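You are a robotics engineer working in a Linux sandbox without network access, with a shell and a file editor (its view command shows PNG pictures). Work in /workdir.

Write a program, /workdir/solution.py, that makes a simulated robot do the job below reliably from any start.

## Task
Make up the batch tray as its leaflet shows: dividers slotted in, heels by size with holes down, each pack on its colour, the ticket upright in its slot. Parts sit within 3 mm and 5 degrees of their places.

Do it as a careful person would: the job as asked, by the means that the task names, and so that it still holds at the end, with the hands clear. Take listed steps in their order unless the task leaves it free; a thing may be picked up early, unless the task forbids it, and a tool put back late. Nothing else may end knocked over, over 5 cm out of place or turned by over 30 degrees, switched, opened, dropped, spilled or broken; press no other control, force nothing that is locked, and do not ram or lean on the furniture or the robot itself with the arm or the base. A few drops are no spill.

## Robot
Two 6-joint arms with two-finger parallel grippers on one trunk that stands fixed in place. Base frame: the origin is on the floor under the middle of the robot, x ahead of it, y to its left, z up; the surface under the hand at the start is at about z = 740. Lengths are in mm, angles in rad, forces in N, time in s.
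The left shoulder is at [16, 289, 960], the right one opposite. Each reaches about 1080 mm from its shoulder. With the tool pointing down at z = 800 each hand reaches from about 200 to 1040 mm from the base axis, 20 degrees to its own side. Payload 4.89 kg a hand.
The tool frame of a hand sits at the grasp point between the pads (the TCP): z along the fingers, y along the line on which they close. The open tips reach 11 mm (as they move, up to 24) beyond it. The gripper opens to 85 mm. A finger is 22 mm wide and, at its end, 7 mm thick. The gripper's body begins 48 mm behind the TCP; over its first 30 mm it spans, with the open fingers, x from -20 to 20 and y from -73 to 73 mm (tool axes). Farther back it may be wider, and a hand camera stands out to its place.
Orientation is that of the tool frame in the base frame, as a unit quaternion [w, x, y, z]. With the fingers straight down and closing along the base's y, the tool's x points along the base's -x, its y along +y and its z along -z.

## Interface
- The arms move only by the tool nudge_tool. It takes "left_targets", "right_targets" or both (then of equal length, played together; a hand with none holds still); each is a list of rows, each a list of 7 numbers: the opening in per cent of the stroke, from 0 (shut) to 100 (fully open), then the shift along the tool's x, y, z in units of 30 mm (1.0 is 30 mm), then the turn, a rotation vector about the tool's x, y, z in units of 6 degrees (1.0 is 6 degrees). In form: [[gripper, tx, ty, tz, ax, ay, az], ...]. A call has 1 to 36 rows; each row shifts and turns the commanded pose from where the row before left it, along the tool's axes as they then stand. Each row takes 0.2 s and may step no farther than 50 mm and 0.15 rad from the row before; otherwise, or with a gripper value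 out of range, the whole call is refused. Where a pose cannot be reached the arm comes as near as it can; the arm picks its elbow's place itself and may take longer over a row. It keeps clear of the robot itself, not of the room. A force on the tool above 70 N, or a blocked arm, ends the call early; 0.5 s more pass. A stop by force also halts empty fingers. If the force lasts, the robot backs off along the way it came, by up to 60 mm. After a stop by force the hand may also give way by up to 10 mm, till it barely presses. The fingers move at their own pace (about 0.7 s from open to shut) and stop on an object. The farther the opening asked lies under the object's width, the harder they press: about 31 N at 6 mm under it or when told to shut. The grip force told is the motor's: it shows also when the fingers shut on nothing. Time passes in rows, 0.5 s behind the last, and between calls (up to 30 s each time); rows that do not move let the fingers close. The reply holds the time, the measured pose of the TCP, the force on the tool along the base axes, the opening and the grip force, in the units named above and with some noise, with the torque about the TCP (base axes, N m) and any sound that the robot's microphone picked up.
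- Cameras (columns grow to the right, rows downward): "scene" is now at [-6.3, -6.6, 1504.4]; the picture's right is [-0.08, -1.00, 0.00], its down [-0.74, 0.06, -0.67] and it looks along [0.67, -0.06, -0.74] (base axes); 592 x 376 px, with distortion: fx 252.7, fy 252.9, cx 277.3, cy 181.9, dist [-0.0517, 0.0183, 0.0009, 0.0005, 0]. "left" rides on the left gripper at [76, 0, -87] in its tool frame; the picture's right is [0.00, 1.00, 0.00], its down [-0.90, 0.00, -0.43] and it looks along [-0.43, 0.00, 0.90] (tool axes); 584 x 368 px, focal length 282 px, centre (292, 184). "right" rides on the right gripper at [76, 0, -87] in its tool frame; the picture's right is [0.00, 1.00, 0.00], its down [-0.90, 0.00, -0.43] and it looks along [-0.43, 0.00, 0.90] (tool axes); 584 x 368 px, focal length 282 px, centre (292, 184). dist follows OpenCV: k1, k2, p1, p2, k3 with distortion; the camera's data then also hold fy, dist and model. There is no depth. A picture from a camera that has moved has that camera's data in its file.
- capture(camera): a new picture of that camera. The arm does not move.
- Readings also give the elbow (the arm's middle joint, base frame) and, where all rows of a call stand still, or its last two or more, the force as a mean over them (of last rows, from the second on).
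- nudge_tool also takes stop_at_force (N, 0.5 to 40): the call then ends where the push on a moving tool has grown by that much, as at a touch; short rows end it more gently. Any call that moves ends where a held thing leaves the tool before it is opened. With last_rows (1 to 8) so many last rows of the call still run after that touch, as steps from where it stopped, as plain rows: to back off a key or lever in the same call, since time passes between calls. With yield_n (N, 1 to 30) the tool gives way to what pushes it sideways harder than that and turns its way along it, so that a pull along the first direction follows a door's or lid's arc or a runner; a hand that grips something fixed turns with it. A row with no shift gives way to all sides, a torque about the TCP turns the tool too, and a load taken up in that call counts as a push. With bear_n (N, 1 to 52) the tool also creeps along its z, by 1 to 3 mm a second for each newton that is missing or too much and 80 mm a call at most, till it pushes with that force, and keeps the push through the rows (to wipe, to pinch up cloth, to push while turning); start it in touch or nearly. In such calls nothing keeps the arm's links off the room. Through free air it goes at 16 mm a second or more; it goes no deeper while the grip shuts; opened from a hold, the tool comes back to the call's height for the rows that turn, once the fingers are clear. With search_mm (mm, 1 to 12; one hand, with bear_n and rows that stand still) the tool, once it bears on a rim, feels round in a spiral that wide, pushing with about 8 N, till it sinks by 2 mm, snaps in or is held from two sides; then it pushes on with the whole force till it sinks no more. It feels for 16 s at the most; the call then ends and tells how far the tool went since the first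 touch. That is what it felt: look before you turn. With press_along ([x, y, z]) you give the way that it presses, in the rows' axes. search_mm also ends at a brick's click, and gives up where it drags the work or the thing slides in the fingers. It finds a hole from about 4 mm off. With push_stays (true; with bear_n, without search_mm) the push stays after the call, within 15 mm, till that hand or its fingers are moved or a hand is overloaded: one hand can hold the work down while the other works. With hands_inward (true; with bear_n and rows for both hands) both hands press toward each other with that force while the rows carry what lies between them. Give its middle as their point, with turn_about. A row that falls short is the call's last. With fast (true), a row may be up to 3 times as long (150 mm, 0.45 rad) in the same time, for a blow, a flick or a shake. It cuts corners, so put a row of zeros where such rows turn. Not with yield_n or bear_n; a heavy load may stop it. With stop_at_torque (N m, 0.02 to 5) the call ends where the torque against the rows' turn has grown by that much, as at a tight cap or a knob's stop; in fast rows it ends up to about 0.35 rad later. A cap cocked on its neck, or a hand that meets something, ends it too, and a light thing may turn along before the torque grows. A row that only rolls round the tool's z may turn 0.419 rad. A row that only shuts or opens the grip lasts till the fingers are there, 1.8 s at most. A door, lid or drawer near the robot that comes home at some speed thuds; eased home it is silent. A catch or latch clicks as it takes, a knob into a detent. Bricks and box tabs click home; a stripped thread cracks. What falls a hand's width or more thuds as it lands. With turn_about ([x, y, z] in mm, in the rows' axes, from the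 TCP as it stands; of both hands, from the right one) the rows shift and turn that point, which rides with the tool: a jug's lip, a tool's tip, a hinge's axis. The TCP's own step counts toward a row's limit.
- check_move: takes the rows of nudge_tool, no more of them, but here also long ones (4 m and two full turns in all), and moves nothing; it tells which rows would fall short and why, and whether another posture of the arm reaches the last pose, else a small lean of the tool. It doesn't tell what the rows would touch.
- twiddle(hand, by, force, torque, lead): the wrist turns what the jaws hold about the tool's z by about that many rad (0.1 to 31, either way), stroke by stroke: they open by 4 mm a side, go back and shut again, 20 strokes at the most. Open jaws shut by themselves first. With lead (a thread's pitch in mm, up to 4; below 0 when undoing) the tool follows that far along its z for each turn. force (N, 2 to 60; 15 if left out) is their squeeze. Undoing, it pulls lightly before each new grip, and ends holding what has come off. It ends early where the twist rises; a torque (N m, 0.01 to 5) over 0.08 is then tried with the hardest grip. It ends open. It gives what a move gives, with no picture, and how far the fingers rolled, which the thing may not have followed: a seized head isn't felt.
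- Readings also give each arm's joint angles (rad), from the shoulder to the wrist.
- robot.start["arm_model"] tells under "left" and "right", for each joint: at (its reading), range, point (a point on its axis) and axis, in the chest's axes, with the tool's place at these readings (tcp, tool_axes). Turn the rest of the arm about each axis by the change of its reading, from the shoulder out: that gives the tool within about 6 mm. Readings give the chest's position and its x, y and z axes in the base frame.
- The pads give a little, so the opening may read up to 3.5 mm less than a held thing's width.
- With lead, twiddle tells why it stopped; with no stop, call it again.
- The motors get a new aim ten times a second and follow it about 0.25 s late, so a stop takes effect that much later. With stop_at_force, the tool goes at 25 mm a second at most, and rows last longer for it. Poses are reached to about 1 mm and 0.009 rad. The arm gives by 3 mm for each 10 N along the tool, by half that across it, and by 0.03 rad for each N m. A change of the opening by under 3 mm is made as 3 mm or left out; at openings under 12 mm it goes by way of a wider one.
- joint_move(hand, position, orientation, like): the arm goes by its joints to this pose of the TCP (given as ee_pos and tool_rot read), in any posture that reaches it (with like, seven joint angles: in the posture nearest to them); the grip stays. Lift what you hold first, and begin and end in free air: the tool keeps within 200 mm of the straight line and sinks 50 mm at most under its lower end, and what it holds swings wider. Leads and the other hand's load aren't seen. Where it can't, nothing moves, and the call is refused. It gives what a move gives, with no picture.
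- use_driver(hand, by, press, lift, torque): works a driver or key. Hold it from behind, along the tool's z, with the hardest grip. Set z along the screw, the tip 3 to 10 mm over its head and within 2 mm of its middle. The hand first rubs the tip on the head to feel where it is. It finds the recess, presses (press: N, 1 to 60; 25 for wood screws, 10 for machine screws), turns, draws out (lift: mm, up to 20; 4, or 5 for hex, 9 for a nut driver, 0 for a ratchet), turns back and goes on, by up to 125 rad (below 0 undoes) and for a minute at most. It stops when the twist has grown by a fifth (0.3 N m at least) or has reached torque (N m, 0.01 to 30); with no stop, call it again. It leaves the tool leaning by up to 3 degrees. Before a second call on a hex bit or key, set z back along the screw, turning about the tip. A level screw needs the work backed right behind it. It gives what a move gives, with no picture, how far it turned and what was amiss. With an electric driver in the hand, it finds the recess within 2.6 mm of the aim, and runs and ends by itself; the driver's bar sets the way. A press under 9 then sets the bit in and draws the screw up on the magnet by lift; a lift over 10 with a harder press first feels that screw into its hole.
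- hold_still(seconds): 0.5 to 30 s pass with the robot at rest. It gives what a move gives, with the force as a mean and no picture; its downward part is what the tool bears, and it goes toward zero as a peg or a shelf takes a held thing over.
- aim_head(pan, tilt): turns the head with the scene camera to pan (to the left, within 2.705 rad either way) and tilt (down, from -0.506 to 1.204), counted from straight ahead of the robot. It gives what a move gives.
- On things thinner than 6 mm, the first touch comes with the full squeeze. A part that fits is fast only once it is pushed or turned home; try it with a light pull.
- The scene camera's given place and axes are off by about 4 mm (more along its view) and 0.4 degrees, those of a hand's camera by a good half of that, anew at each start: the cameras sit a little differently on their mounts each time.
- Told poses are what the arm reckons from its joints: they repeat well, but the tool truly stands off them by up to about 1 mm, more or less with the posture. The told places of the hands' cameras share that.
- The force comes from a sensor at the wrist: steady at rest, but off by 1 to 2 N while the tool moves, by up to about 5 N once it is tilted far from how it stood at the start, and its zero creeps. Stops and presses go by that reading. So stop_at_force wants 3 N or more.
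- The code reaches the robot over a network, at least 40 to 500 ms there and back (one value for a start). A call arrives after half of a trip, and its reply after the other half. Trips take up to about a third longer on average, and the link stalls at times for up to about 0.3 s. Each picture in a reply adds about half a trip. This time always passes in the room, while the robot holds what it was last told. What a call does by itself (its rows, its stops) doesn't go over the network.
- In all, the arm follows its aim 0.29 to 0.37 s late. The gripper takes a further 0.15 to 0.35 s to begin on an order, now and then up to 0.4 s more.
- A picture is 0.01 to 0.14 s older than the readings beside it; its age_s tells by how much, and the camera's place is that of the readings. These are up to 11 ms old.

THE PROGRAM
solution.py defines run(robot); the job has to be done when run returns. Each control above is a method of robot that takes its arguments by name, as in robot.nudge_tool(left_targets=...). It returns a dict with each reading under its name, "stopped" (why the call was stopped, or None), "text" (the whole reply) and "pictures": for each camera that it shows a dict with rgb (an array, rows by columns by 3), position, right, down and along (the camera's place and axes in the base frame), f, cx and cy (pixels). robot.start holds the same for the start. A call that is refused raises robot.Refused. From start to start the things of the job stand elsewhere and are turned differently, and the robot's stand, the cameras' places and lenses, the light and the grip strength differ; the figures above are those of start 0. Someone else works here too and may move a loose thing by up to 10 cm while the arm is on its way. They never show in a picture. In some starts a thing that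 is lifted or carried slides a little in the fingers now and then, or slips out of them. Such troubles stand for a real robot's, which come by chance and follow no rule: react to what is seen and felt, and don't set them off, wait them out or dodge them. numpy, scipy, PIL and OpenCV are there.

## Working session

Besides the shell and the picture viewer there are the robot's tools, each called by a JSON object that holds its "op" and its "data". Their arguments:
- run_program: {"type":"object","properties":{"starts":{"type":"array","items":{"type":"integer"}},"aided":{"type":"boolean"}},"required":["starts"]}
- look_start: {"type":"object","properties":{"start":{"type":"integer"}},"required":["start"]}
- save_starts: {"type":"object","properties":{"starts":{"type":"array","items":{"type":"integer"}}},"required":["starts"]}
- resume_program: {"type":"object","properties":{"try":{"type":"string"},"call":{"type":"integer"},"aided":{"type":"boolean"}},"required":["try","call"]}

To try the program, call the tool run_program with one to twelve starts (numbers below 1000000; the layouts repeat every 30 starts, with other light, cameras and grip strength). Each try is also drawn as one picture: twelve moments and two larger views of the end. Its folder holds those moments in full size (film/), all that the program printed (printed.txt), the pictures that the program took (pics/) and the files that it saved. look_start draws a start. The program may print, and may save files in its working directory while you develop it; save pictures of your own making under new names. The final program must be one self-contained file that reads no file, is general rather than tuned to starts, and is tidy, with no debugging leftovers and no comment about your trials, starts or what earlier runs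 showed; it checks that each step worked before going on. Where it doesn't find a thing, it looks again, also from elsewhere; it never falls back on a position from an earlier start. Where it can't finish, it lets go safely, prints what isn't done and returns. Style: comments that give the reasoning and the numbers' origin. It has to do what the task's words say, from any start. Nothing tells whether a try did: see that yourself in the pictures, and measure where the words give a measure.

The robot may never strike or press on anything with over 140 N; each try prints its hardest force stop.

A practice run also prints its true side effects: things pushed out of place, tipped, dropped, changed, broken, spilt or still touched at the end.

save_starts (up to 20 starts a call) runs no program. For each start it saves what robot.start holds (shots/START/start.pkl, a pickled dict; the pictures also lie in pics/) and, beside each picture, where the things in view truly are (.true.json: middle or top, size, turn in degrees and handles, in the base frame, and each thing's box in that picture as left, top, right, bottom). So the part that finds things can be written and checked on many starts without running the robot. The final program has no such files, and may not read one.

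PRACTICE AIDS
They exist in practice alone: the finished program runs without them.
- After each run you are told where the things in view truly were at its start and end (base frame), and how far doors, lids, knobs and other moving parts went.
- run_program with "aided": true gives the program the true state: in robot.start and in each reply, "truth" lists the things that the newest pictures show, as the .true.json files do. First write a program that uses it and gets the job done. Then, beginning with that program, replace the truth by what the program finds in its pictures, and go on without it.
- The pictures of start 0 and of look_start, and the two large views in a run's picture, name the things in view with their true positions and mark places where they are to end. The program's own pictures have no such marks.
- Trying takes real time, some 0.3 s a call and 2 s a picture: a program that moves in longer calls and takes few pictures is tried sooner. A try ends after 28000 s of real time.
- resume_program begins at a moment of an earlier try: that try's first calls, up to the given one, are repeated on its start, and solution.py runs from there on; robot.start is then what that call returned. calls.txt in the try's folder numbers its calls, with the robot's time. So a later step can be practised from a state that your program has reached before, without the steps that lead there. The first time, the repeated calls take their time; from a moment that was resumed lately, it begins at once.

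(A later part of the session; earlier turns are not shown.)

```bash
cd /workdir && cat src/5_scene.py
```

```text
# ------------------------------------------------------------------------------------ scene

SURE = 0.68         # a thing's own model agrees by 0.8 to 1, one of the next size by 0.6 at most
YAW_STEP = {"heel": 15 * DEG, "pack": 6 * DEG, "divider": 2 * DEG}      # 4 to 7 mm at the ends


class Relief:
    """Heights over the bench, on a grid of cell mm."""

    ORIGIN, EXTENT = np.array([200.0, -800.0]), np.array([1100, 1600])

    def __init__(self, cell=1):
        self.cell, self.heights = cell, np.zeros(self.EXTENT[::-1] // cell, np.uint8)

    def draw(self, tops):
        """Add things by their upper outlines, each a millimetre wider for the error of sight and hand."""
        for top in sorted(tops, key=lambda top: top[:, 2].max()):
            polygon = [np.round((top[:, :2] - self.ORIGIN) * 16).astype(np.int32)]
            height = int(max(0, round(top[:, 2].max() - BENCH)))
            cv2.fillPoly(self.heights, polygon, height, shift=4)
            cv2.polylines(self.heights, polygon, True, height, 2, shift=4)
        return self

    def depths(self, points):
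        """How far under the surface each point lies."""
        cells = np.round((points[:, :2] - self.ORIGIN) / self.cell).astype(int)
        column, row = np.clip(cells, 0, self.EXTENT // self.cell - 1).T
        return BENCH + self.heights[row, column] - points[:, 2]

    def lift_needed(self, pose, points):
        return float(self.depths(apply(pose, points)).max())


class Surroundings(Relief):
    """The things that are no part of the job, as far as pictures from several sides can tell.

    Where a pixel shows the bench or a known thing, its whole ray is free of them. What no picture
    clears that way, and has more of the same under it, is taken for solid.
    """

    def __init__(self, views, known):
        super().__init__(cell=4)
        masks = [self.bench_pixels(view, known) for view in views]
        grid = level_grid(self.ORIGIN + (self.EXTENT - self.cell) / 2, (self.EXTENT - self.cell) / 2, self.cell, BENCH)

        def cleared(height):
            return np.any([view.sample(view.project(grid + (0, 0, height))[0], mask) for view, mask in zip(views, masks)], 0)

        # The bench's front edge is where its colour begins, going away from the robot.
        middle = np.abs(grid[:, 0, 1]) < 400
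        bench = ndimage.binary_opening(cleared(0)[middle], np.ones((3, 5)))
        self.edge = stats.siegelslopes(grid[0, bench.argmax(1), 0] - self.cell / 2, grid[middle, 0, 1])
        solid = ndimage.binary_opening(~cleared(4) & (self.inland(grid) > 20))
        # Low down it may overhang its foot by up to 28 mm, as a label does that sticks out of a printer.
        within = ndimage.distance_transform_edt(~solid) * self.cell <= 28
        for height in range(4, 255, 10):
            unseen = ~cleared(height)
            solid = ndimage.binary_dilation(solid, iterations=2, mask=unseen & within & (height < 100)) & unseen
            self.heights[solid] = min(255, height + 8)

    @staticmethod
    def bench_pixels(view, known):
        """Wood, tape and board are about as warm in colour as the bench; steel, plastic and paper are not."""
        usual = np.median(view.colours(level_grid((700, 0), (200, 520), 10, BENCH).reshape(-1, 3)), 0)
        red, green, blue = np.moveaxis(np.log((cv2.GaussianBlur(view.image, (0, 0), 0.8) + 8) / (usual + 8)), 2, 0)
        mask = ((red - blue > -0.2) & (red - green < 0.2)).astype(np.uint8)
        for points in known:
            view.paint(mask, points, 1, margin=4)
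        # The drawings on the leaflets have the same colours, but they are islands.
        _, labels, boxes, _ = cv2.connectedComponentsWithStats(cv2.erode(mask & view.free, np.ones((3, 3))))
        return ((labels > 0) & (boxes[labels, 4] > 5000)).astype(np.uint8)

    def inland(self, points):
        """How far behind the bench's front edge points lie."""
        slope, start = self.edge
        return points[..., 0] - start - slope * points[..., 1]

    def doubt(self, pose, points):
        """The share of the points that may be in a strange thing."""
        points = apply(pose, points)
        return float(np.mean(self.depths(points) > np.maximum(0, BENCH + 1 - points[:, 2])))


class Part:
    def __init__(self, kind):
        self.kind = kind
        self.pose = None        # while it is in a hand or has to be looked for
        self.near = None        # a point near which to look for it
        self.home = None        # where it last stood in its holder or lay on the bench
        self.shunned = []       # tool poses at which the hand met something on the way to it
        self.slides = 0         # how often it has been slid since it was last lifted
        self.ruled_out = []     # points round which it was looked for in vain

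    def lose(self, near):
        self.pose, self.near = None, near


class Scene:
    """What is known of the things on the bench."""

    def __init__(self, tray):
        self.tray, self.rack, self.stand, self.surroundings = tray, None, None, None
        kinds = 2 * list(DIVIDERS.values()) + 2 * HEELS + PACKS + [TICKET]
        self.parts = [Part(kind) for kind in kinds]

    def over_tray(self, pose):
        x, y = (inverse(self.tray) @ pose)[:2, 3]
        return abs(x) < INSIDE[0] + WALL and -INSIDE[1] - WALL < y < TICKET_SLOT[1] + 4

    def known(self, without=None):
        return [part for part in self.parts if part.pose is not None and part is not without]

    def contents(self):
        return [part for part in self.known() if self.over_tray(part.pose)]

    def tray_model(self):
        return tray_model([(part.kind, inverse(self.tray) @ part.pose) for part in self.contents()])

    def move_tray(self, tray):
        for part in self.contents():
            part.pose = tray @ inverse(self.tray) @ part.pose
        self.tray = tray

    def settle(self, part, pose):
        """Note where a part is. If it stands as it did at first, its holder is there too."""
        part.pose, part.ruled_out = pose, []
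        if is_level(pose) and abs(pose[2, 3] - BENCH - part.kind.rest) < 1 and not self.over_tray(pose):
            part.home = pose
            if part.kind is TICKET:
                self.stand = raised(pose, -TICKET_IN_STAND)

    def tops(self, without=None):
        """The upper outlines of all known things but one."""
        x, y = INSIDE
        tray = [(rectangle(x, y), FLOOR), (rectangle(38.5, 7) + TICKET_SLOT, RIM)]
        for way in (1, -1):
            tray += [(rectangle(WALL / 2, y + WALL) + (way * (x + WALL / 2), 0), RIM),
                     (rectangle(x, WALL / 2) + (0, way * (y + WALL / 2)), RIM)]
            # The ribs that hold the dividers' ends.
            tray += [(rectangle(6.4, 2.7) + (slot, way * (y - 2.7)), RIM) for slot in SHORT_SLOTS]
            tray += [(rectangle(2.7, 6.4) + (way * (x - 2.7), slot), RIM) for slot in LONG_SLOTS]
        rack = [(rectangle(12, 55) + (95, 0), 15), (rectangle(12, 55) - (95, 0), 15), (rectangle(83, 8), 5)]
        stand = [(rectangle(30, 20), 8), (rectangle(22, 7), 22)]
        tops = [apply(pose, at_height(*shape)) for pose, shapes in ((self.tray, tray), (self.rack, rack), (self.stand, stand))
                if pose is not None for shape in shapes]
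        for part in self.known(without):
            heights = np.linspace(part.kind.height, 0, 1 if is_level(part.pose) else 8)
            tops += [apply(part.pose, at_height(part.kind.outline, z)) for z in heights]
        return tops

    def relief(self, without=None):
        return Relief().draw(self.tops(without))

    def resting_places(self, part):
        """Level spots with room all round, on the bench or on the tray's floor, where a part can wait."""
        if part.kind is TICKET:
            return []
        relief, outline = self.relief(without=part), grown(part.kind.outline, 5.0)
        ring = along(np.r_[outline, outline[:1]], 3.0)[0]
        room = at_height(np.r_[ring, ring / 2], 0)
        columns = HEEL_COLUMNS + (0, 45, PACK_COLUMN, 119) + tuple(way * x for x in range(220, 420, 45) for way in (1, -1))
        places = []
        for x, y, yaw in itertools.product(columns, (-78, 0, 78, 195), np.arange(0, 360, 45) * DEG):
            pose = self.tray @ flat(x, y, 0, yaw)
            points = apply(pose, room)
            ground = relief.depths(points)
            if (np.ptp(ground) < 0.5 and ground.max() < FLOOR + 0.5 and self.surroundings.inland(points).min() > 10
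                    and not self.surroundings.doubt(pose, room)):
                places.append(raised(pose, ground.max()))
        return places

    # ---- finding parts in pictures

    def best_sighting(self, part, views, poses, **options):
        """The best fit from those starting poses that is no other part and no drawing on a leaflet."""
        kind = part.kind
        taken = [(other.pose @ other.kind.middle)[:2, 3] for other in self.known(without=part)]
        taken += [point[:2] for point in part.ruled_out]
        siblings = [other for other in HEELS + PACKS if other.family == kind.family and other is not kind]
        fits = [fit(views, kind.model(pose), pose, least=0.5, **options) for pose in poses]
        for score, pose in sorted(fits, key=lambda result: -result[0]):
            if (score > 0 and all(np.linalg.norm((pose @ kind.middle)[:2, 3] - point) > 10 for point in taken)
                    and not (self.surroundings and self.surroundings.doubt(pose, kind.body) > 0.6)
                    and all(fit(views, other.upright, pose, least=0.5, **options)[0] < score for other in siblings)):
                return score, pose
        return 0.0, None

    def find_upright(self, part, sweep):
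        """Look for a part that stands on the bench or in its holder as at first, or on the tray's floor."""
        kind, views = part.kind, sweep.views
        if kind is TICKET:
            spots = [spot for spot in yellow_spots(views, [kind.rest + 32]) if sweep.covers(spot)]
            # It is the same on both faces, so half a turn covers all ways for it to stand.
            edges = sweep.likeliest(kind.upright, frame((0, 0, BENCH + kind.rest)), np.arange(-180, 0, 6) * DEG, count=60)
            poses = [pose for _, pose in edges if any(distance(pose, frame(spot)) < 45 for spot in spots)]
            poses += [flat(x, y, BENCH + kind.rest, yaw * DEG) for x, y, _ in spots for yaw in range(-165, 0, 30)]
            poses.append(self.tray @ PLACES[TICKET][0])
            score, pose = self.best_sighting(part, views, poses, spread=STANDING, reaches=(12, 8, 5, 3, 2, 1))
            return score, kind.straightened(pose) if score else None
        yaws, poses = np.arange(0, 2 * np.pi, YAW_STEP[kind.family]), []
        for z in {kind.rest, FLOOR}:
            poses += [pose for _, pose in sweep.likeliest(kind.upright, frame((0, 0, BENCH + z)), yaws, count=14)
                      if z == (FLOOR if self.over_tray(pose) else kind.rest)]
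        return self.best_sighting(part, views, poses)

    def find_tumbled(self, part, sweep):
        """Look for a part that has fallen, and may lie aslant on other things."""
        kind, relief, found = part.kind, self.relief(without=part), []
        if kind is TICKET:
            found = yellow_cards(sweep.views, [spot for spot in yellow_spots(sweep.views, range(2, 60, 7)) if sweep.covers(spot)])
        else:
            if kind.family == "divider":        # too long to slope much along its length
                turns = [pitched(pitch * DEG) @ frame(turn=(roll * DEG, 0, 0))
                         for pitch in (0, -3, 3, -6, 6, -10, 10) for roll in (0, 90, -90, 50, -50, 130, -130)]
            else:
                turns = [frame()] + [frame(turn=tilt * DEG * np.array([np.cos(way), np.sin(way), 0]))
                                     for tilt in (15, 30, 48) for way in np.arange(0, 360, 45) * DEG]
            yaws = np.arange(0, 2 * np.pi, YAW_STEP[kind.family])
            for turn, height in itertools.product(turns, range(1, int(RIM) + 1, 9)):
                stance = turn @ inverse(kind.middle)
                stance = raised(stance, BENCH + height - apply(stance, kind.body)[:, 2].min())
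                found += sweep.likeliest(kind.model(turn), stance, yaws, count=2, most_points=45)
        # It can neither be sunk in other things nor float over them.
        poses = []
        for _, pose in sorted(found, key=lambda result: -result[0]):
            depths = relief.depths(apply(pose, kind.body))
            if np.mean(depths > 7) < 0.3 and depths.max() > -9:
                poses.append(pose)
        score, pose = self.best_sighting(part, sweep.views, poses[:50], spread=TUMBLED, reaches=(6, 4, 3, 2, 1, 1))
        return score, top_up(sweep.views, pose) if score and kind is TICKET else pose
```

```bash
cd /workdir && cat src/6_plan.py
```

```text
# --------------------------------------------------------------------------------- planning

HOVER = 75.0        # from this far over its grasp a part lies in the middle of the hand's picture
RELEASE = 2.0       # the fingers open this much beyond a part's width to let it go
MOST_FALL = 9.0     # where the fingers do not fit beside a heel or pack, it may be let go this far up
MOST_SLANT = 55 * DEG       # beyond this the gripper's body comes down to the bench
RELAY_POINT = (580.0, 0.0, 930.0)       # between the arms, 160 mm over the tray
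RELAY_GAP = 55.0    # along a divider that both hands hold; their linkages are 40 mm wide


@functools.cache
def hand_points(opening):
    """Points all over the fingers, the gripper and its camera."""
    return np.concatenate([np.linspace(a, b, 12) for body in finger_bodies(opening) + HAND_BODIES
                           for a, b in itertools.combinations(body, 2)])


def tool_at(tips, yaw, width, lean=0.0, roll=0.0):
    """The tool's pose with the middle between its finger tips at that point."""
    return flat(*tips, yaw) @ frame(turn=(roll, 0, 0)) @ pitched(lean) @ DOWN @ frame((0, 0, -tip_reach(width)))


def hovering(tool):
    """Straight back along the fingers, which costs no reach when they lean outward."""
    return tool @ frame((0, 0, -HOVER))


# take and hold are the tool's pose in the part's frame before and after the fingers shut; gap is the
# least room between the open fingers and the part.
Grasp = collections.namedtuple("Grasp", "price take hold width gap")
Plan = collections.namedtuple("Plan", "price hand grasp goal")
Relay = collections.namedtuple("Relay", "price hand grasp goal onward")


def by_price(options):
    return sorted(options, key=lambda option: option[0])


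def pack_section(kind, x):
    """Middle, direction and width of a pack's arc at x."""
    ring = along(np.r_[kind.outline, kind.outline[:1]], 0.25)[0]
    yaw = -np.arcsin(x / 125.0)     # the radius of its middle line
    on_line = ring[np.abs(apply(inverse(flat(x, 0, 0, yaw)), at_height(ring, 0))[:, 0]) < 0.3]
    near, far = on_line[on_line[:, 1].argmin()], on_line[on_line[:, 1].argmax()]
    return *(near + far) / 2, yaw, np.linalg.norm(far - near)


def grip_spots(kind, lifting):
    """Where a part can be gripped: x, y, the direction of the pads, width, top, depth and price."""
    if kind.family == "heel":
        length, width, height = HEEL_SIZE[kind.name]
        x = HEEL_WIDEST * length - 2        # the straight flanks lie in front of the widest place
        # A heel is widest at its top, so 7 mm of it are enough, and the fingers stay out of its cell.
        return [(x, 0, 0, width, height + HEEL_SLOPE * x, 7, 0),
                (0, 0, np.pi / 2, length, height - HEEL_SLOPE * length / 2, 5, 8)]
    if kind.family == "pack":
        # Held off its middle, it swings down by 20 degrees once it is lifted.
        return [(*pack_section(kind, x), PACK_HEIGHT, 7, abs(x) / 1.5) for x in ((0,) if lifting else (0, -28, 28))]
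    if kind.family == "divider":
        # Clear of the notches, and of the long dividers that a short one crosses.
        xs = (-12, 22, -46, 56) if kind.name == "long" else (0, -16, 16, -64, 64)
        return [(x, 0, 0, DIVIDER_THICKNESS, DIVIDER_HEIGHT, 15, abs(x - xs[0]) / 4) for x in xs]
    return [(x, 0, 0, TICKET_SIZE[1], TICKET_SIZE[2], 16, abs(x) / 5) for x in (0, -18, 18)]


@functools.cache
def grasps(kind, lifting=True):
    """The ways to take a part, the plainest first.

    A lean about the line on which the fingers close gains reach and leaves the pads upright. A roll
    across it is for what cannot be reached otherwise: one finger then stands higher than the other.
    """
    found = []
    rolls = [0] if kind.family == "divider" else range(-20, 21, 4)
    spots = [spot + (3.0,) for spot in grip_spots(kind, lifting)]
    if kind.family in ("heel", "pack"):     # for tight places: less deep, and with less room beside the part
        spots += [(*spot[:5], 4, spot[6] + 16, 1.5) for spot in grip_spots(kind, lifting)]
    for spot, flip, lean, roll in itertools.product(spots, (0, np.pi), range(-42, 43, 7), rolls):
        x, y, yaw, width, top, depth, price, gap = spot
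        price += abs(lean) / 3 + abs(roll) * 2
        lean, roll = lean * DEG, roll * DEG
        step = width / 2 * np.sin(abs(roll))
        z = max(top - depth - step, 1 + 11 * np.sin(abs(lean)) + step + 7 * np.sin(abs(roll)))
        if kind is TICKET:
            # The pads tip the ticket to their own slant, over the edge of its stand's 30 mm foot.
            hold = tool_at((x, y, z), yaw + flip, width, lean)
            edge = frame((0, -15 * np.sign(roll), -kind.rest))
            take = edge @ frame(turn=(roll, 0, 0)) @ inverse(edge) @ hold
            found.append(Grasp(price, take, hold, width, 8 + (top + kind.rest) * np.sin(abs(roll))))
        elif z + step < top - 3.5:
            take = tool_at((x, y, z), yaw + flip, width, lean, roll)
            # A pack gives more on its bulging side than on its hollow one, and so moves that way in the grip.
            hold = frame((0, -1.1, 0)) @ take if kind.family == "pack" else take
            found.append(Grasp(price, take, hold, width, gap + step))
    return by_price(found)


def edge_grasps(kind, side):
    """The ways to take a divider by its two long edges when its side +y or -y is up."""
    lying, found = kind.middle @ frame(turn=(-side * np.pi / 2, 0, 0)), []
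    xs = np.linspace(-0.7, 0.7, 15) * kind.half_length
    for x, flip, lean, beyond in itertools.product(xs, (0, np.pi), (0, -12, 12, -24, 24), (3, -0.3, -1.3)):
        z = -DIVIDER_THICKNESS / 2 - beyond + 11 * np.sin(abs(lean) * DEG)
        hold = lying @ tool_at((x, 0, z), flip, DIVIDER_HEIGHT, lean * DEG)
        found.append(Grasp(abs(x) / 15 + abs(lean) / 2 + 2 * (3 - beyond), hold, hold, DIVIDER_HEIGHT, 2.5))
    return by_price(found)


def presses(kind, pose):
    """The ways to set the finger tips on a part's top to slide it: far apart if it lies level, or else together."""
    if kind.family == "heel":
        _, width, height = HEEL_SIZE[kind.name]
        top, yaw, opening = frame((0, 0, height), (0, -np.arctan(HEEL_SLOPE), 0)), 0, width - 20
    else:
        top, yaw, opening = frame((0, 3, PACK_HEIGHT)), np.pi / 2, 66
    if not is_level(pose):
        top, opening = inverse(pose) @ flat(*(pose @ top)[:3, 3], yaw_of(pose)), 0
    found = []
    for flip, lean in itertools.product((0, np.pi), range(-42, 43, 7)):
        # A leaning finger touches with one edge of its tip.
        edge = frame((11 * np.sign(lean), 0, 0))
        hold = top @ tool_at((0, 0, 0), yaw + flip, opening, lean * DEG) @ edge
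        found.append(Grasp(abs(lean) / 3, hold, hold, opening, 0))
    return by_price(found)


class Planner:
    """Chooses hand and grasp for one part among the things as they now stand. Prices are about in mm of error risked."""

    def __init__(self, scene, part):
        self.scene, self.part, self.kind = scene, part, part.kind
        self.relief = scene.relief(without=part)

    def fits(self, tool, opening):
        return self.relief.lift_needed(tool, hand_points(round(opening))) <= 0.5

    def opening(self, grasp, tool):
        """The widest opening, up to 6 mm a side more than needed, from which the fingers shut on the part alone."""
        widths = [grasp.width + 1] + [min(STROKE, grasp.width + 2 * (grasp.gap + spare)) for spare in (0, 2, 4, 6)]
        free = list(itertools.takewhile(lambda width: self.fits(tool, width), widths))[1:]
        return min(free[::-1], key=lambda width: self.doubt(tool, width), default=None)

    def doubt(self, tool, opening):
        return self.scene.surroundings.doubt(tool, hand_points(round(opening))[::2])

    def fall(self, grasp, tool):
        return max(0.0, self.relief.lift_needed(tool, hand_points(round(grasp.width + RELEASE))))

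    def risk(self, tool, opening):
        """The price of perhaps meeting a strange thing, or whatever stopped the hand before."""
        misses = [offset(tool, shunned) / np.repeat([15, 15 * DEG], 3) for shunned in self.part.shunned]
        return 200 * np.sqrt(self.doubt(tool, opening)) + sum(30 * np.exp(-miss @ miss) for miss in misses)

    @staticmethod
    def strain(hand, *tools, spare=0.0):
        """Short reaches and a wrist far from its stops leave room for corrections."""
        price = 0.0
        for tool in tools:
            if tool[2, 2] > -np.cos(MOST_SLANT) or not (posture := Posture(hand, tool)).possible(spare):
                return np.inf
            price = max(price, posture.stretch / 300 + abs(posture.roll) / 2)
        return price

    def price_to_take(self, hand, grasp, pose):
        tool = pose @ grasp.take
        price = grasp.price + self.strain(hand, tool, hovering(tool))
        opening = self.opening(grasp, tool) if price < np.inf else None
        return price + self.risk(tool, opening) if opening else np.inf

    def price_to_put(self, hand, grasp, goal):
        tool = goal @ grasp.hold
        # In the tray the goal is still to be corrected by sight and touch, and is reached from over the rim.
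        price = (self.strain(hand, tool, raised(tool, RIM + clearance(self.kind)), spare=4)
                 if self.scene.over_tray(goal) else self.strain(hand, tool, hovering(tool)))
        if price < np.inf:
            fall = self.fall(grasp, tool)
            most = MOST_FALL if self.kind.family in ("heel", "pack") else 0.5
            price += fall + self.risk(tool, grasp.width) if fall <= most else np.inf
        return price

    def onward(self, hand, grasp, goals, paid=0.0, limit=np.inf):
        """The cheapest of goals, a list of (price, pose), for a hand that holds the part; None if none is under limit."""
        best = None
        for price, goal in by_price(goals):
            if paid + price >= limit:
                break
            price += paid + self.price_to_put(hand, grasp, goal)
            if price < limit:
                best, limit = Plan(price, hand, grasp, goal), price
        return best

    def move(self, goals):
        """The cheapest way for one hand to take the part to one of goals, or None."""
        best, limit = None, np.inf
        for grasp, hand in itertools.product(grasps(self.kind), HANDS):
            if grasp.price < limit:
                best = self.onward(hand, grasp, goals, self.price_to_take(hand, grasp, self.part.pose), limit) or best
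                limit = best.price if best else limit
        return best

    def stopovers(self, goals):
        """The resting places from which one hand can go on to one of goals, with the price of that."""
        ways = (self.onward(hand, grasp, goals) for grasp, hand in itertools.product(grasps(self.kind), HANDS))
        ways = list(itertools.islice(filter(None, ways), 16))
        places = [(min((way.price + self.price_to_take(way.hand, way.grasp, place) for way in ways), default=np.inf), place)
                  for place in self.scene.resting_places(self.part)]
        return [place for place in places if place[0] < np.inf]

    def relay(self, goals):
        """For a divider on its side: one hand takes it by its edges, and the other from that one by its faces.

        A quarter turn would lay one hand on the bench. So each hand turns by an eighth, to its own side.
        """
        side, best, limit = np.sign(self.part.pose[2, 1]), None, np.inf
        for hand, yaw in itertools.product(HANDS, (0, -25, 25)):
            way_round = 0 if side == SIDE[hand] else 180
            station = (flat(*RELAY_POINT, (way_round + yaw) * DEG) @ frame(turn=(side * np.pi / 4, 0, 0))
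                       @ inverse(self.kind.middle))
            seconds = [self.onward(OTHER[hand], grasp, goals, grasp.price + self.strain(
                OTHER[hand], station @ grasp.hold, hovering(station @ grasp.hold))) for grasp in grasps(self.kind)]
            seconds = by_price(filter(None, seconds))
            for grasp in edge_grasps(self.kind, side):
                second = next((plan for plan in seconds
                               if abs(plan.grasp.hold[0, 3] - grasp.hold[0, 3]) >= RELAY_GAP), None)
                if second and grasp.price + second.price < limit:
                    price = (second.price + abs(yaw) / 10 + self.strain(hand, station @ grasp.hold)
                             + self.price_to_take(hand, grasp, self.part.pose))
                    if price < limit:
                        best, limit = Relay(price, hand, grasp, station, second), price
        return best

    def holds(self):
        """The ways to get hold of the part without lifting it, as (price, hand, grasp).

        The finger tips' rubber holds a heel better than the wood under it does. A pack has to be gripped.
        """
        pose = self.part.pose
        if self.kind.family == "pack":
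            found = [(self.price_to_take(hand, grasp, pose), hand, grasp)
                     for grasp, hand in itertools.product(grasps(self.kind, lifting=False), HANDS)]
        else:
            found = [(press.price + self.strain(hand, tool, hovering(tool), spare=4) + self.risk(tool, press.width), hand, press)
                     for press, hand in itertools.product(presses(self.kind, pose), HANDS)
                     if self.fits(tool := pose @ press.hold, press.width)]
        return by_price(hold for hold in found if hold[0] < np.inf)

    def slide(self, goal):
        """The cheapest way to slide the part to goal, or None."""
        return next((Plan(price, hand, grasp, goal) for price, hand, grasp in self.holds
                     if self.strain(hand, goal @ grasp.hold, spare=4) < np.inf
                     and self.fits(goal @ grasp.hold, grasp.width + RELEASE)), None)

    def make_room(self):
        """For a part that the fingers cannot get round: the shortest slide to where they can, or None."""
        kind, pose = self.kind, self.part.pose
        x, y, _ = (pose @ kind.middle)[:3, 3]
        lying = flat(x, y, BENCH + FLOOR * self.scene.over_tray(pose), yaw_of(pose))

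        def sunk(shift, turn):
            """How much of it would be in other things, if it lay level there."""
            return np.mean(self.relief.depths(apply(frame(shift) @ lying @ flat(0, 0, 0, turn), kind.body)) > 1)

        shifts = [(x, y, 0) for x, y in itertools.product(range(-60, 61, 4), repeat=2)]
        turns = np.array((0, 22, -22, 45, -45) if is_level(pose) else (0,)) * DEG
        moves = by_price((np.hypot(*shift[:2]) + abs(turn) / DEG / 2, np.array(shift), turn)
                         for shift, turn in itertools.product(shifts, turns))
        plain, fallback = [grasp for grasp in grasps(kind) if grasp.price < 17 and grasp.hold[2, 2] < -0.98], None
        for _, shift, turn in moves:
            if sunk(shift, turn) or max(sunk(t * shift, t * turn) for t in (0.25, 0.5, 0.75)) > sunk(0 * shift, 0) + 0.03:
                continue
            end = frame(shift) @ lying @ flat(0, 0, 0, turn)
            goal = end @ inverse(lying) @ pose
            if self.scene.surroundings.inland(end[:3, 3]) > 30 and any(
                    self.price_to_take(hand, grasp, end) < 30 for grasp in plain for hand in HANDS):
                if plan := self.slide(goal):
                    return plan
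            elif not is_level(pose):        # at least it comes to lie level
                fallback = fallback or self.slide(goal)
        return fallback


def clearance(kind):
    """How far over other things a part is carried: it may sink by 6 mm and swing by 5 degrees in the fingers."""
    return 8 + 0.1 * kind.half_length
```

```bash
cd /workdir && sed -n 1,300p src/7_job.py
```

```text
# -------------------------------------------------------------------------------------- job

WORK_AREA = ((750.0, 0.0), (400.0, 660.0))      # middle and half size of the bench within reach
TRAVEL = BENCH + 140.0      # an empty hand at this height is over everything on the bench
PARKED = {hand: flat(450, 520 * SIDE[hand], 1100) @ DOWN for hand in HANDS}
# Of the 3 mm and 5 degrees allowed, 0.7 mm and 1 degree are kept for the error of sight. A part is
# put closer than that, so that the last inspection does not fail it for a second error of sight.
STILL_GOOD, NEAR_ENOUGH = (2.3, 4 * DEG), (1.8, 2.8 * DEG)
MOST_TRIES = 10


class Job:
    def __init__(self, robot):
        self.arms, self.scene = Arms(robot), None
        self.tray_lost = False
        self.undone = None      # the steps still to do, once the parts have been found

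    # ---- getting about

    @staticmethod
    def overhead(hand, pose):
        """The pose lifted to the height for travel, and drawn in toward the arm if that is too far."""
        pose = raised(pose, max(0.0, TRAVEL - pose[2, 3]))
        inward = np.r_[np.multiply(ARM_BASE, (1, SIDE[hand], 1))[:2] - pose[:2, 3], 0]
        while Posture(hand, pose).stretch > UPPER_ARM + FOREARM - 6:
            pose = frame(0.005 * inward) @ pose
        return pose

    def travel(self, hand, goal):
        """Take an empty hand to goal, over the top of everything."""
        way = [self.overhead(hand, self.arms.aim[hand]), self.overhead(hand, goal), goal]
        if self.arms.move(hand, *way) or np.linalg.norm(self.arms.pose(hand)[:3, 3] - goal[:3, 3]) > 10:
            raise Trouble(f"the {hand} hand did not get where it should")

    def park(self, hand):
        if np.linalg.norm(self.arms.aim[hand][:3, 3] - PARKED[hand][:3, 3]) > 10:
            self.travel(hand, PARKED[hand])

    def feel(self, hand, goal, force=4.0, slow=8.0):
        """Go to goal with a stop at touch, the last slow mm at 5 mm a second. Returns the way left."""
        left = goal[:3, 3] - self.arms.aim[hand][:3, 3]
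        near = frame(-slow * left / max(np.linalg.norm(left), slow)) @ goal
        way = path(hand, self.arms.aim[hand], near, 4.0, 0.03) + path(hand, near, goal, 1.0, 0.01)
        self.arms.play({hand: way}, stop_at_force=force)
        return float(np.linalg.norm(goal[:3, 3] - self.arms.pose(hand)[:3, 3]))

    def withdraw(self, hand):
        """Draw the fingers back along themselves, and open them wide once they are out of the cells."""
        tool = self.arms.aim[hand]
        self.arms.move(hand, tool @ frame((0, 0, -24)), step=8.0)
        self.arms.opening[hand] = STROKE
        self.arms.move(hand, tool @ frame((0, 0, -34)), hovering(tool))

    # ---- looking

    def overview(self, shift=0.0):
        """Six pictures from 430 mm up that take in the bench; shift moves them for a second opinion."""
        views = []
        for x, y, yaw, pitch in ((740, 250, 0, 27), (840, 480, -90, 10), (570, 370, 0, 12)):
            goals = {hand: camera_at((x - abs(shift) / 2, (y + shift) * SIDE[hand], 1170), yaw * SIDE[hand] * DEG, pitch * DEG)
                     for hand in HANDS}
            if min(self.arms.aim[hand][2, 3] for hand in HANDS) < 1000:      # under the leaflets' tops
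                for hand in HANDS:
                    self.park(hand)
            self.arms.move_both(goals)
            views += [self.arms.view(hand) for hand in HANDS]
        return views

    def look_round(self, point, reach, turn=0):
        """Pictures of a point from three sides, by the hand that gets there best."""
        poses = {}
        for hand in HANDS:
            poses[hand] = []
            for side in (-1, 0, 1):
                options = [(abs(swing - 75) / 10 + (slant - 22) / 4, camera_on(point, reach, (side * swing + turn) * DEG, slant * DEG))
                           for swing in (75, 50, 25) for slant in (22, 32, 42)]
                poses[hand] += by_price(option for option in options if Posture(hand, option[1]).possible())[:1]
        hand = min(HANDS, key=lambda hand: sum(price - 100 for price, _ in poses[hand]) - SIDE[hand] * point[1] / 1000)
        if not poses[hand]:
            raise Trouble("a place to look at is out of reach")
        self.park(OTHER[hand])
        self.arms.opening[hand] = STROKE
        views = []
        for _, pose in poses[hand]:
            self.travel(hand, pose)
            views.append(self.arms.view(hand))
        return views

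    @staticmethod
    def sweep_for_tray(views, model, centre, half):
        sweep = Sweep(views, centre, half, np.hypot(*INSIDE), cell=4.0)
        found = sweep.likeliest(model, frame((0, 0, BENCH)), np.arange(0, 360, 4) * DEG, count=4, most_points=400)
        return best_fit(views, model, [pose for _, pose in found], reaches=(10, 8, 5, 3, 2, 1), least=0.1)

    def set_up(self):
        """Find the tray, correct both cameras' mounts on its prints and find the parts."""
        model = tray_model()
        for shift in (0, -70, 70):
            views, close = self.overview(shift), []
            _, tray = self.sweep_for_tray(views, model, *WORK_AREA)
            for hand in ("right", "left"):
                self.park(OTHER[hand])
                # Turned and slanted differently, so that a mount's shifts and turns can be told apart.
                for yaw, slant in ((-80, 20), (0, 25), (80, 5)):
                    pose = camera_on(tray[:3, 3], 275, yaw * DEG * SIDE[hand], slant * DEG)
                    if Posture(hand, pose).possible():
                        self.travel(hand, pose)
                        close.append(self.arms.view(hand))
            tray, mounts = calibrate(views + close, model, tray)
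            scores = [agreement([view], model, tray) for view in close]
            log('tray', show(tray), mounts, np.array(scores)); _pickle.dump((tray, mounts), open('cal.pickle', 'wb'))  #DEV
            if len(scores) >= 4 and min(scores) > 0.6:
                self.scene, self.arms.mount = Scene(tray), mounts
                return self.take_stock(views, close)
        raise Trouble("the tray was not found")

    def take_stock(self, views, close):
        scene, rack = self.scene, Model()
        for name, y in RACK:
            rack.join(DIVIDERS[name].upright, flat(0, y, 0))
        found = Sweep(views + close, *WORK_AREA, 210, cell=3.0).likeliest(
            rack, frame((0, 0, BENCH + DIVIDERS["long"].rest)), np.arange(0, 360, 2) * DEG, count=5, most_points=250)
        score, pose = best_fit(views + close, rack, [pose for _, pose in found], reaches=(8, 5, 3, 2, 1))
        log('rack', score, show(pose))  #DEV
        if score > 0.5:
            scene.rack = raised(pose, BENCH - pose[2, 3])
            for name, y in RACK[::-1]:
                part = next(part for part in scene.parts if part.kind is DIVIDERS[name] and part.pose is None)
                scene.settle(part, pose @ flat(0, y, 0))
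        sweep = Sweep(views + close, *WORK_AREA, max(kind.half_length for kind in PACKS) + 8)
        for part in scene.parts:
            if part.kind.family != "divider":
                score, pose = scene.find_upright(part, sweep)
                log(' ', part.kind, round(score, 2), show(pose)[[0, 1, 5]] if score else None)  #DEV
                # From so far up, a drawing on a leaflet can pass for a part, so doubtful ones get a closer look.
                if score > SURE + 0.1:
                    scene.settle(part, pose)
                elif score:
                    part.lose(pose[:3, 3])
        for part in scene.parts:
            if part.pose is None:
                self.find(part)
        tray = apply(scene.tray, corners((-168, 168), (-125, 140), (0, RIM)))
        rack = [] if scene.rack is None else [apply(scene.rack, corners((-107, 107), (-55, 55), (0, 15)))]
        scene.surroundings = Surroundings(views, [tray] + rack + [apply(part.pose, part.kind.body) for part in scene.parts])

    def follow_tray(self, views):
        """Correct the tray's place on pictures that show some of it. Returns False if it is not where it was."""
        scene = self.scene
        score, tray = fit(views, scene.tray_model(), scene.tray, spread=(3, 3, 0, 0, 0, 0.003 * len(views) ** 2), least=0.02)
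        log('  tray', round(score, 2), showd(scene.tray, tray)[[0, 1, 5]])  #DEV
        self.tray_lost = score < 0.45
        if not self.tray_lost:
            scene.move_tray(tray)
        return not self.tray_lost

    def find_tray(self):
        scene = self.scene
        for turn in (0, 20, -20):
            views = self.look_round(scene.tray[:3, 3], 360, turn)
            score, tray = self.sweep_for_tray(views, scene.tray_model(), scene.tray[:2, 3], 130)
            if score > 0.45:
                scene.move_tray(tray)
                self.tray_lost = False
                return views
        raise Trouble("the tray is no longer to be seen")

    def sight(self, part, views, centre, half):
        sweep = Sweep(views, centre, half, part.kind.half_length + 45, cell=2.0 if np.max(half) < 200 else 3.0)
        upright = self.scene.find_upright(part, sweep)
        log('  upright', part.kind, round(upright[0], 2), show(upright[1]) if upright[0] else None)  #DEV
        if upright[0] > SURE + 0.15:
            return upright
        tumbled = self.scene.find_tumbled(part, sweep)
        log('  tumbled', round(tumbled[0], 2), show(tumbled[1]) if tumbled[0] else None)  #DEV
        # With three more ways to move, a tumbled model always fits a little better, also to a part that lies level.
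        if upright[0] > tumbled[0] - 0.05 or upright[0] > 0.55 and np.abs(
                apply(upright[1], part.kind.body) - apply(tumbled[1], part.kind.body)).max() < 5:
            return max(upright[0], tumbled[0]), upright[1]
        return tumbled

    def find(self, part):
        """Look for a part round where it was last, and then all over the bench."""
        kind, near = part.kind, part.near
        dump(self, part)  #DEV
        for shift in (0, -70, 70, None):
            if near is not None:
                point = np.r_[near[:2], BENCH + 20]
                # Far enough off to take in the part after a move or a fall of 130 mm.
                score, pose = self.sight(part, self.look_round(point, 260 + 0.7 * kind.half_length, (shift or 0) / 5), point[:2], 130)
                if score > SURE:
                    log('  found', true_error(self.arms, kind, pose))  #DEV
                    return self.scene.settle(part, pose)
                part.ruled_out.append(point)
            if shift is not None:
                score, pose = self.sight(part, self.overview(shift), *WORK_AREA)
                near = (pose @ kind.middle)[:3, 3] if score else None
        raise Trouble(f"the {kind} was not found")

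    def measure(self, part, views, expected):
        """Measure a part on close pictures. Returns False if it is not about there."""
        kind, starts = part.kind, [expected]
        if not is_level(expected):
            spread = (1, 1, 1, 0.02, 0.005, 0.005)
        elif not kind.faces:
            # A pack fits almost as well when slid along its own arc, so the fit starts from several places.
            spread = LYING
            starts = [expected @ flat(x, 0, 0, yaw * DEG) for x in (0, -5, 5) for yaw in (0, -4, 4)]
        elif kind is TICKET and len(views) > 1:
            spread = STANDING
        else:
            # A plate is seen edge on, and only the rack gives its notches a plain background to tell its place along.
            spread = (0 if kind is TICKET or self.scene.over_tray(expected) else 2, 30, 0, 0, 0, 0.02)
        score, pose = best_fit(views, kind.model(expected), starts, spread=spread, least=0.15)
        log('  look', round(score, 2), showd(expected, pose)[[0, 1, 5]], true_error(self.arms, kind, pose))  #DEV
        if score < 0.55:
            part.lose((expected @ kind.middle)[:3, 3])
        else:
            part.pose = kind.straightened(pose) if spread is STANDING else pose
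        return part.pose is not None

    def check(self, part, hand, expected):
        """Measure a part, and the tray with it, on a picture from right over it."""
        kind, view = part.kind, self.arms.view(hand)
        if not self.measure(part, [view], expected):
            raise Trouble(f"the {kind} is not where it should be")
        pose = part.pose
        if self.scene.over_tray(pose):
            before = self.scene.tray
            self.follow_tray([view])
            if kind.faces and is_level(pose):       # its place along is not seen, but it goes with the tray
                pose = pose @ frame(((inverse(pose) @ self.scene.tray @ inverse(before) @ pose)[0, 3], 0, 0))
        self.scene.settle(part, pose)

    def inspect(self):
        """Measure all that is in the tray once more, since a later step may have touched an earlier one's part."""
        views = self.look_round(self.scene.tray[:3, 3], 300)
        if not self.follow_tray(views):
            views = self.find_tray()
        for part in self.scene.contents():
            self.measure(part, views, part.pose)

    # ---- taking a part

    def hover_over(self, part, plan):
        """Bring the hand over a part and look once more. Returns the tool's pose for the grasp."""
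        self.park(OTHER[plan.hand])
        self.arms.opening[plan.hand] = STROKE
        self.travel(plan.hand, hovering(part.pose @ plan.grasp.take))
        self.check(part, plan.hand, part.pose)
        return part.pose @ plan.grasp.take

    def approach(self, hand, tool, opening):
        """Set the fingers, which takes three rows, and go down to 40 mm before tool."""
        self.arms.opening[hand] = opening
        self.arms.move(hand, *3 * [hovering(tool)], tool @ frame((0, 0, -40)))

    def seize(self, part, plan):
        """Grip a part where it lies. Returns its pose."""
        arms, hand, grasp, kind = self.arms, plan.hand, plan.grasp, part.kind
        tool = self.hover_over(part, plan)
        pose, opening = part.pose, Planner(self.scene, part).opening(grasp, tool)
        if opening is None:
            raise Trouble(f"there is no room for the fingers at the {kind}")
        self.approach(hand, tool, opening)
        part.lose((pose @ kind.middle)[:3, 3])
        left = self.feel(hand, tool)
        if left > 3 or not arms.shut_on(hand, grasp.width):
            log('  failed', left, arms.width(hand), arms.reading[hand + '_ft_force'])  #DEV
            part.shunned.append(tool)
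            arms.grip(hand, opening)
            self.withdraw(hand)
            raise Trouble(f"the fingers did not get hold of the {kind}")
        log('  grip', arms.width(hand), 'of', round(grasp.width, 1), 'opening', round(opening), arms.reading[hand + '_ft_force'])  #DEV
        return pose

    def take(self, part, plan):
        self.seize(part, plan)
        part.slides, tool = 0, self.arms.aim[plan.hand]
        # Straight up, but the ticket has to leave its stand along its own upright.
        way_out = (tool @ inverse(plan.grasp.hold))[:3, 2] if part.kind is TICKET else np.array([0, 0, 1])
        self.arms.move(plan.hand, frame(20 * way_out) @ tool, step=6.0)

    def carry(self, part, hand, grasp, end):
        """Carry a part to the tool pose end, no higher than what is in the way asks for."""
        start, relief, surroundings = self.arms.aim[hand], self.scene.relief(), self.scene.surroundings
        body = apply(inverse(grasp.hold), part.kind.body)
        whole = np.r_[body, hand_points(round(grasp.width))[::5]]
        level = raised(start, max(0.0, end[2, 3] - start[2, 3]))
        way = [level] + path(hand, level, end, 10.0, 0.035)
        # Whatever the pictures leave in doubt at either end has been dared already.
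        dared = max(surroundings.doubt(pose, whole) for pose in (start, end))
        lifts = [max(clearance(part.kind) + relief.lift_needed(pose, whole),
                     next((lift for lift in range(0, 90, 15) if surroundings.doubt(raised(pose, lift), whole) <= dared), 90))
                 for pose in way]
        way = [raised(pose, lift) for pose, lift in zip(way, ndimage.maximum_filter1d(lifts, 7))]
        log('  carry lifts', np.round(ndimage.maximum_filter1d(lifts, 7)[::3]).astype(int))  #DEV
        if self.arms.move(hand, *way[:-1:3], way[-1], step=33.0, turn=0.11):
            raise Trouble(f"the {part.kind} met something on its way")
```

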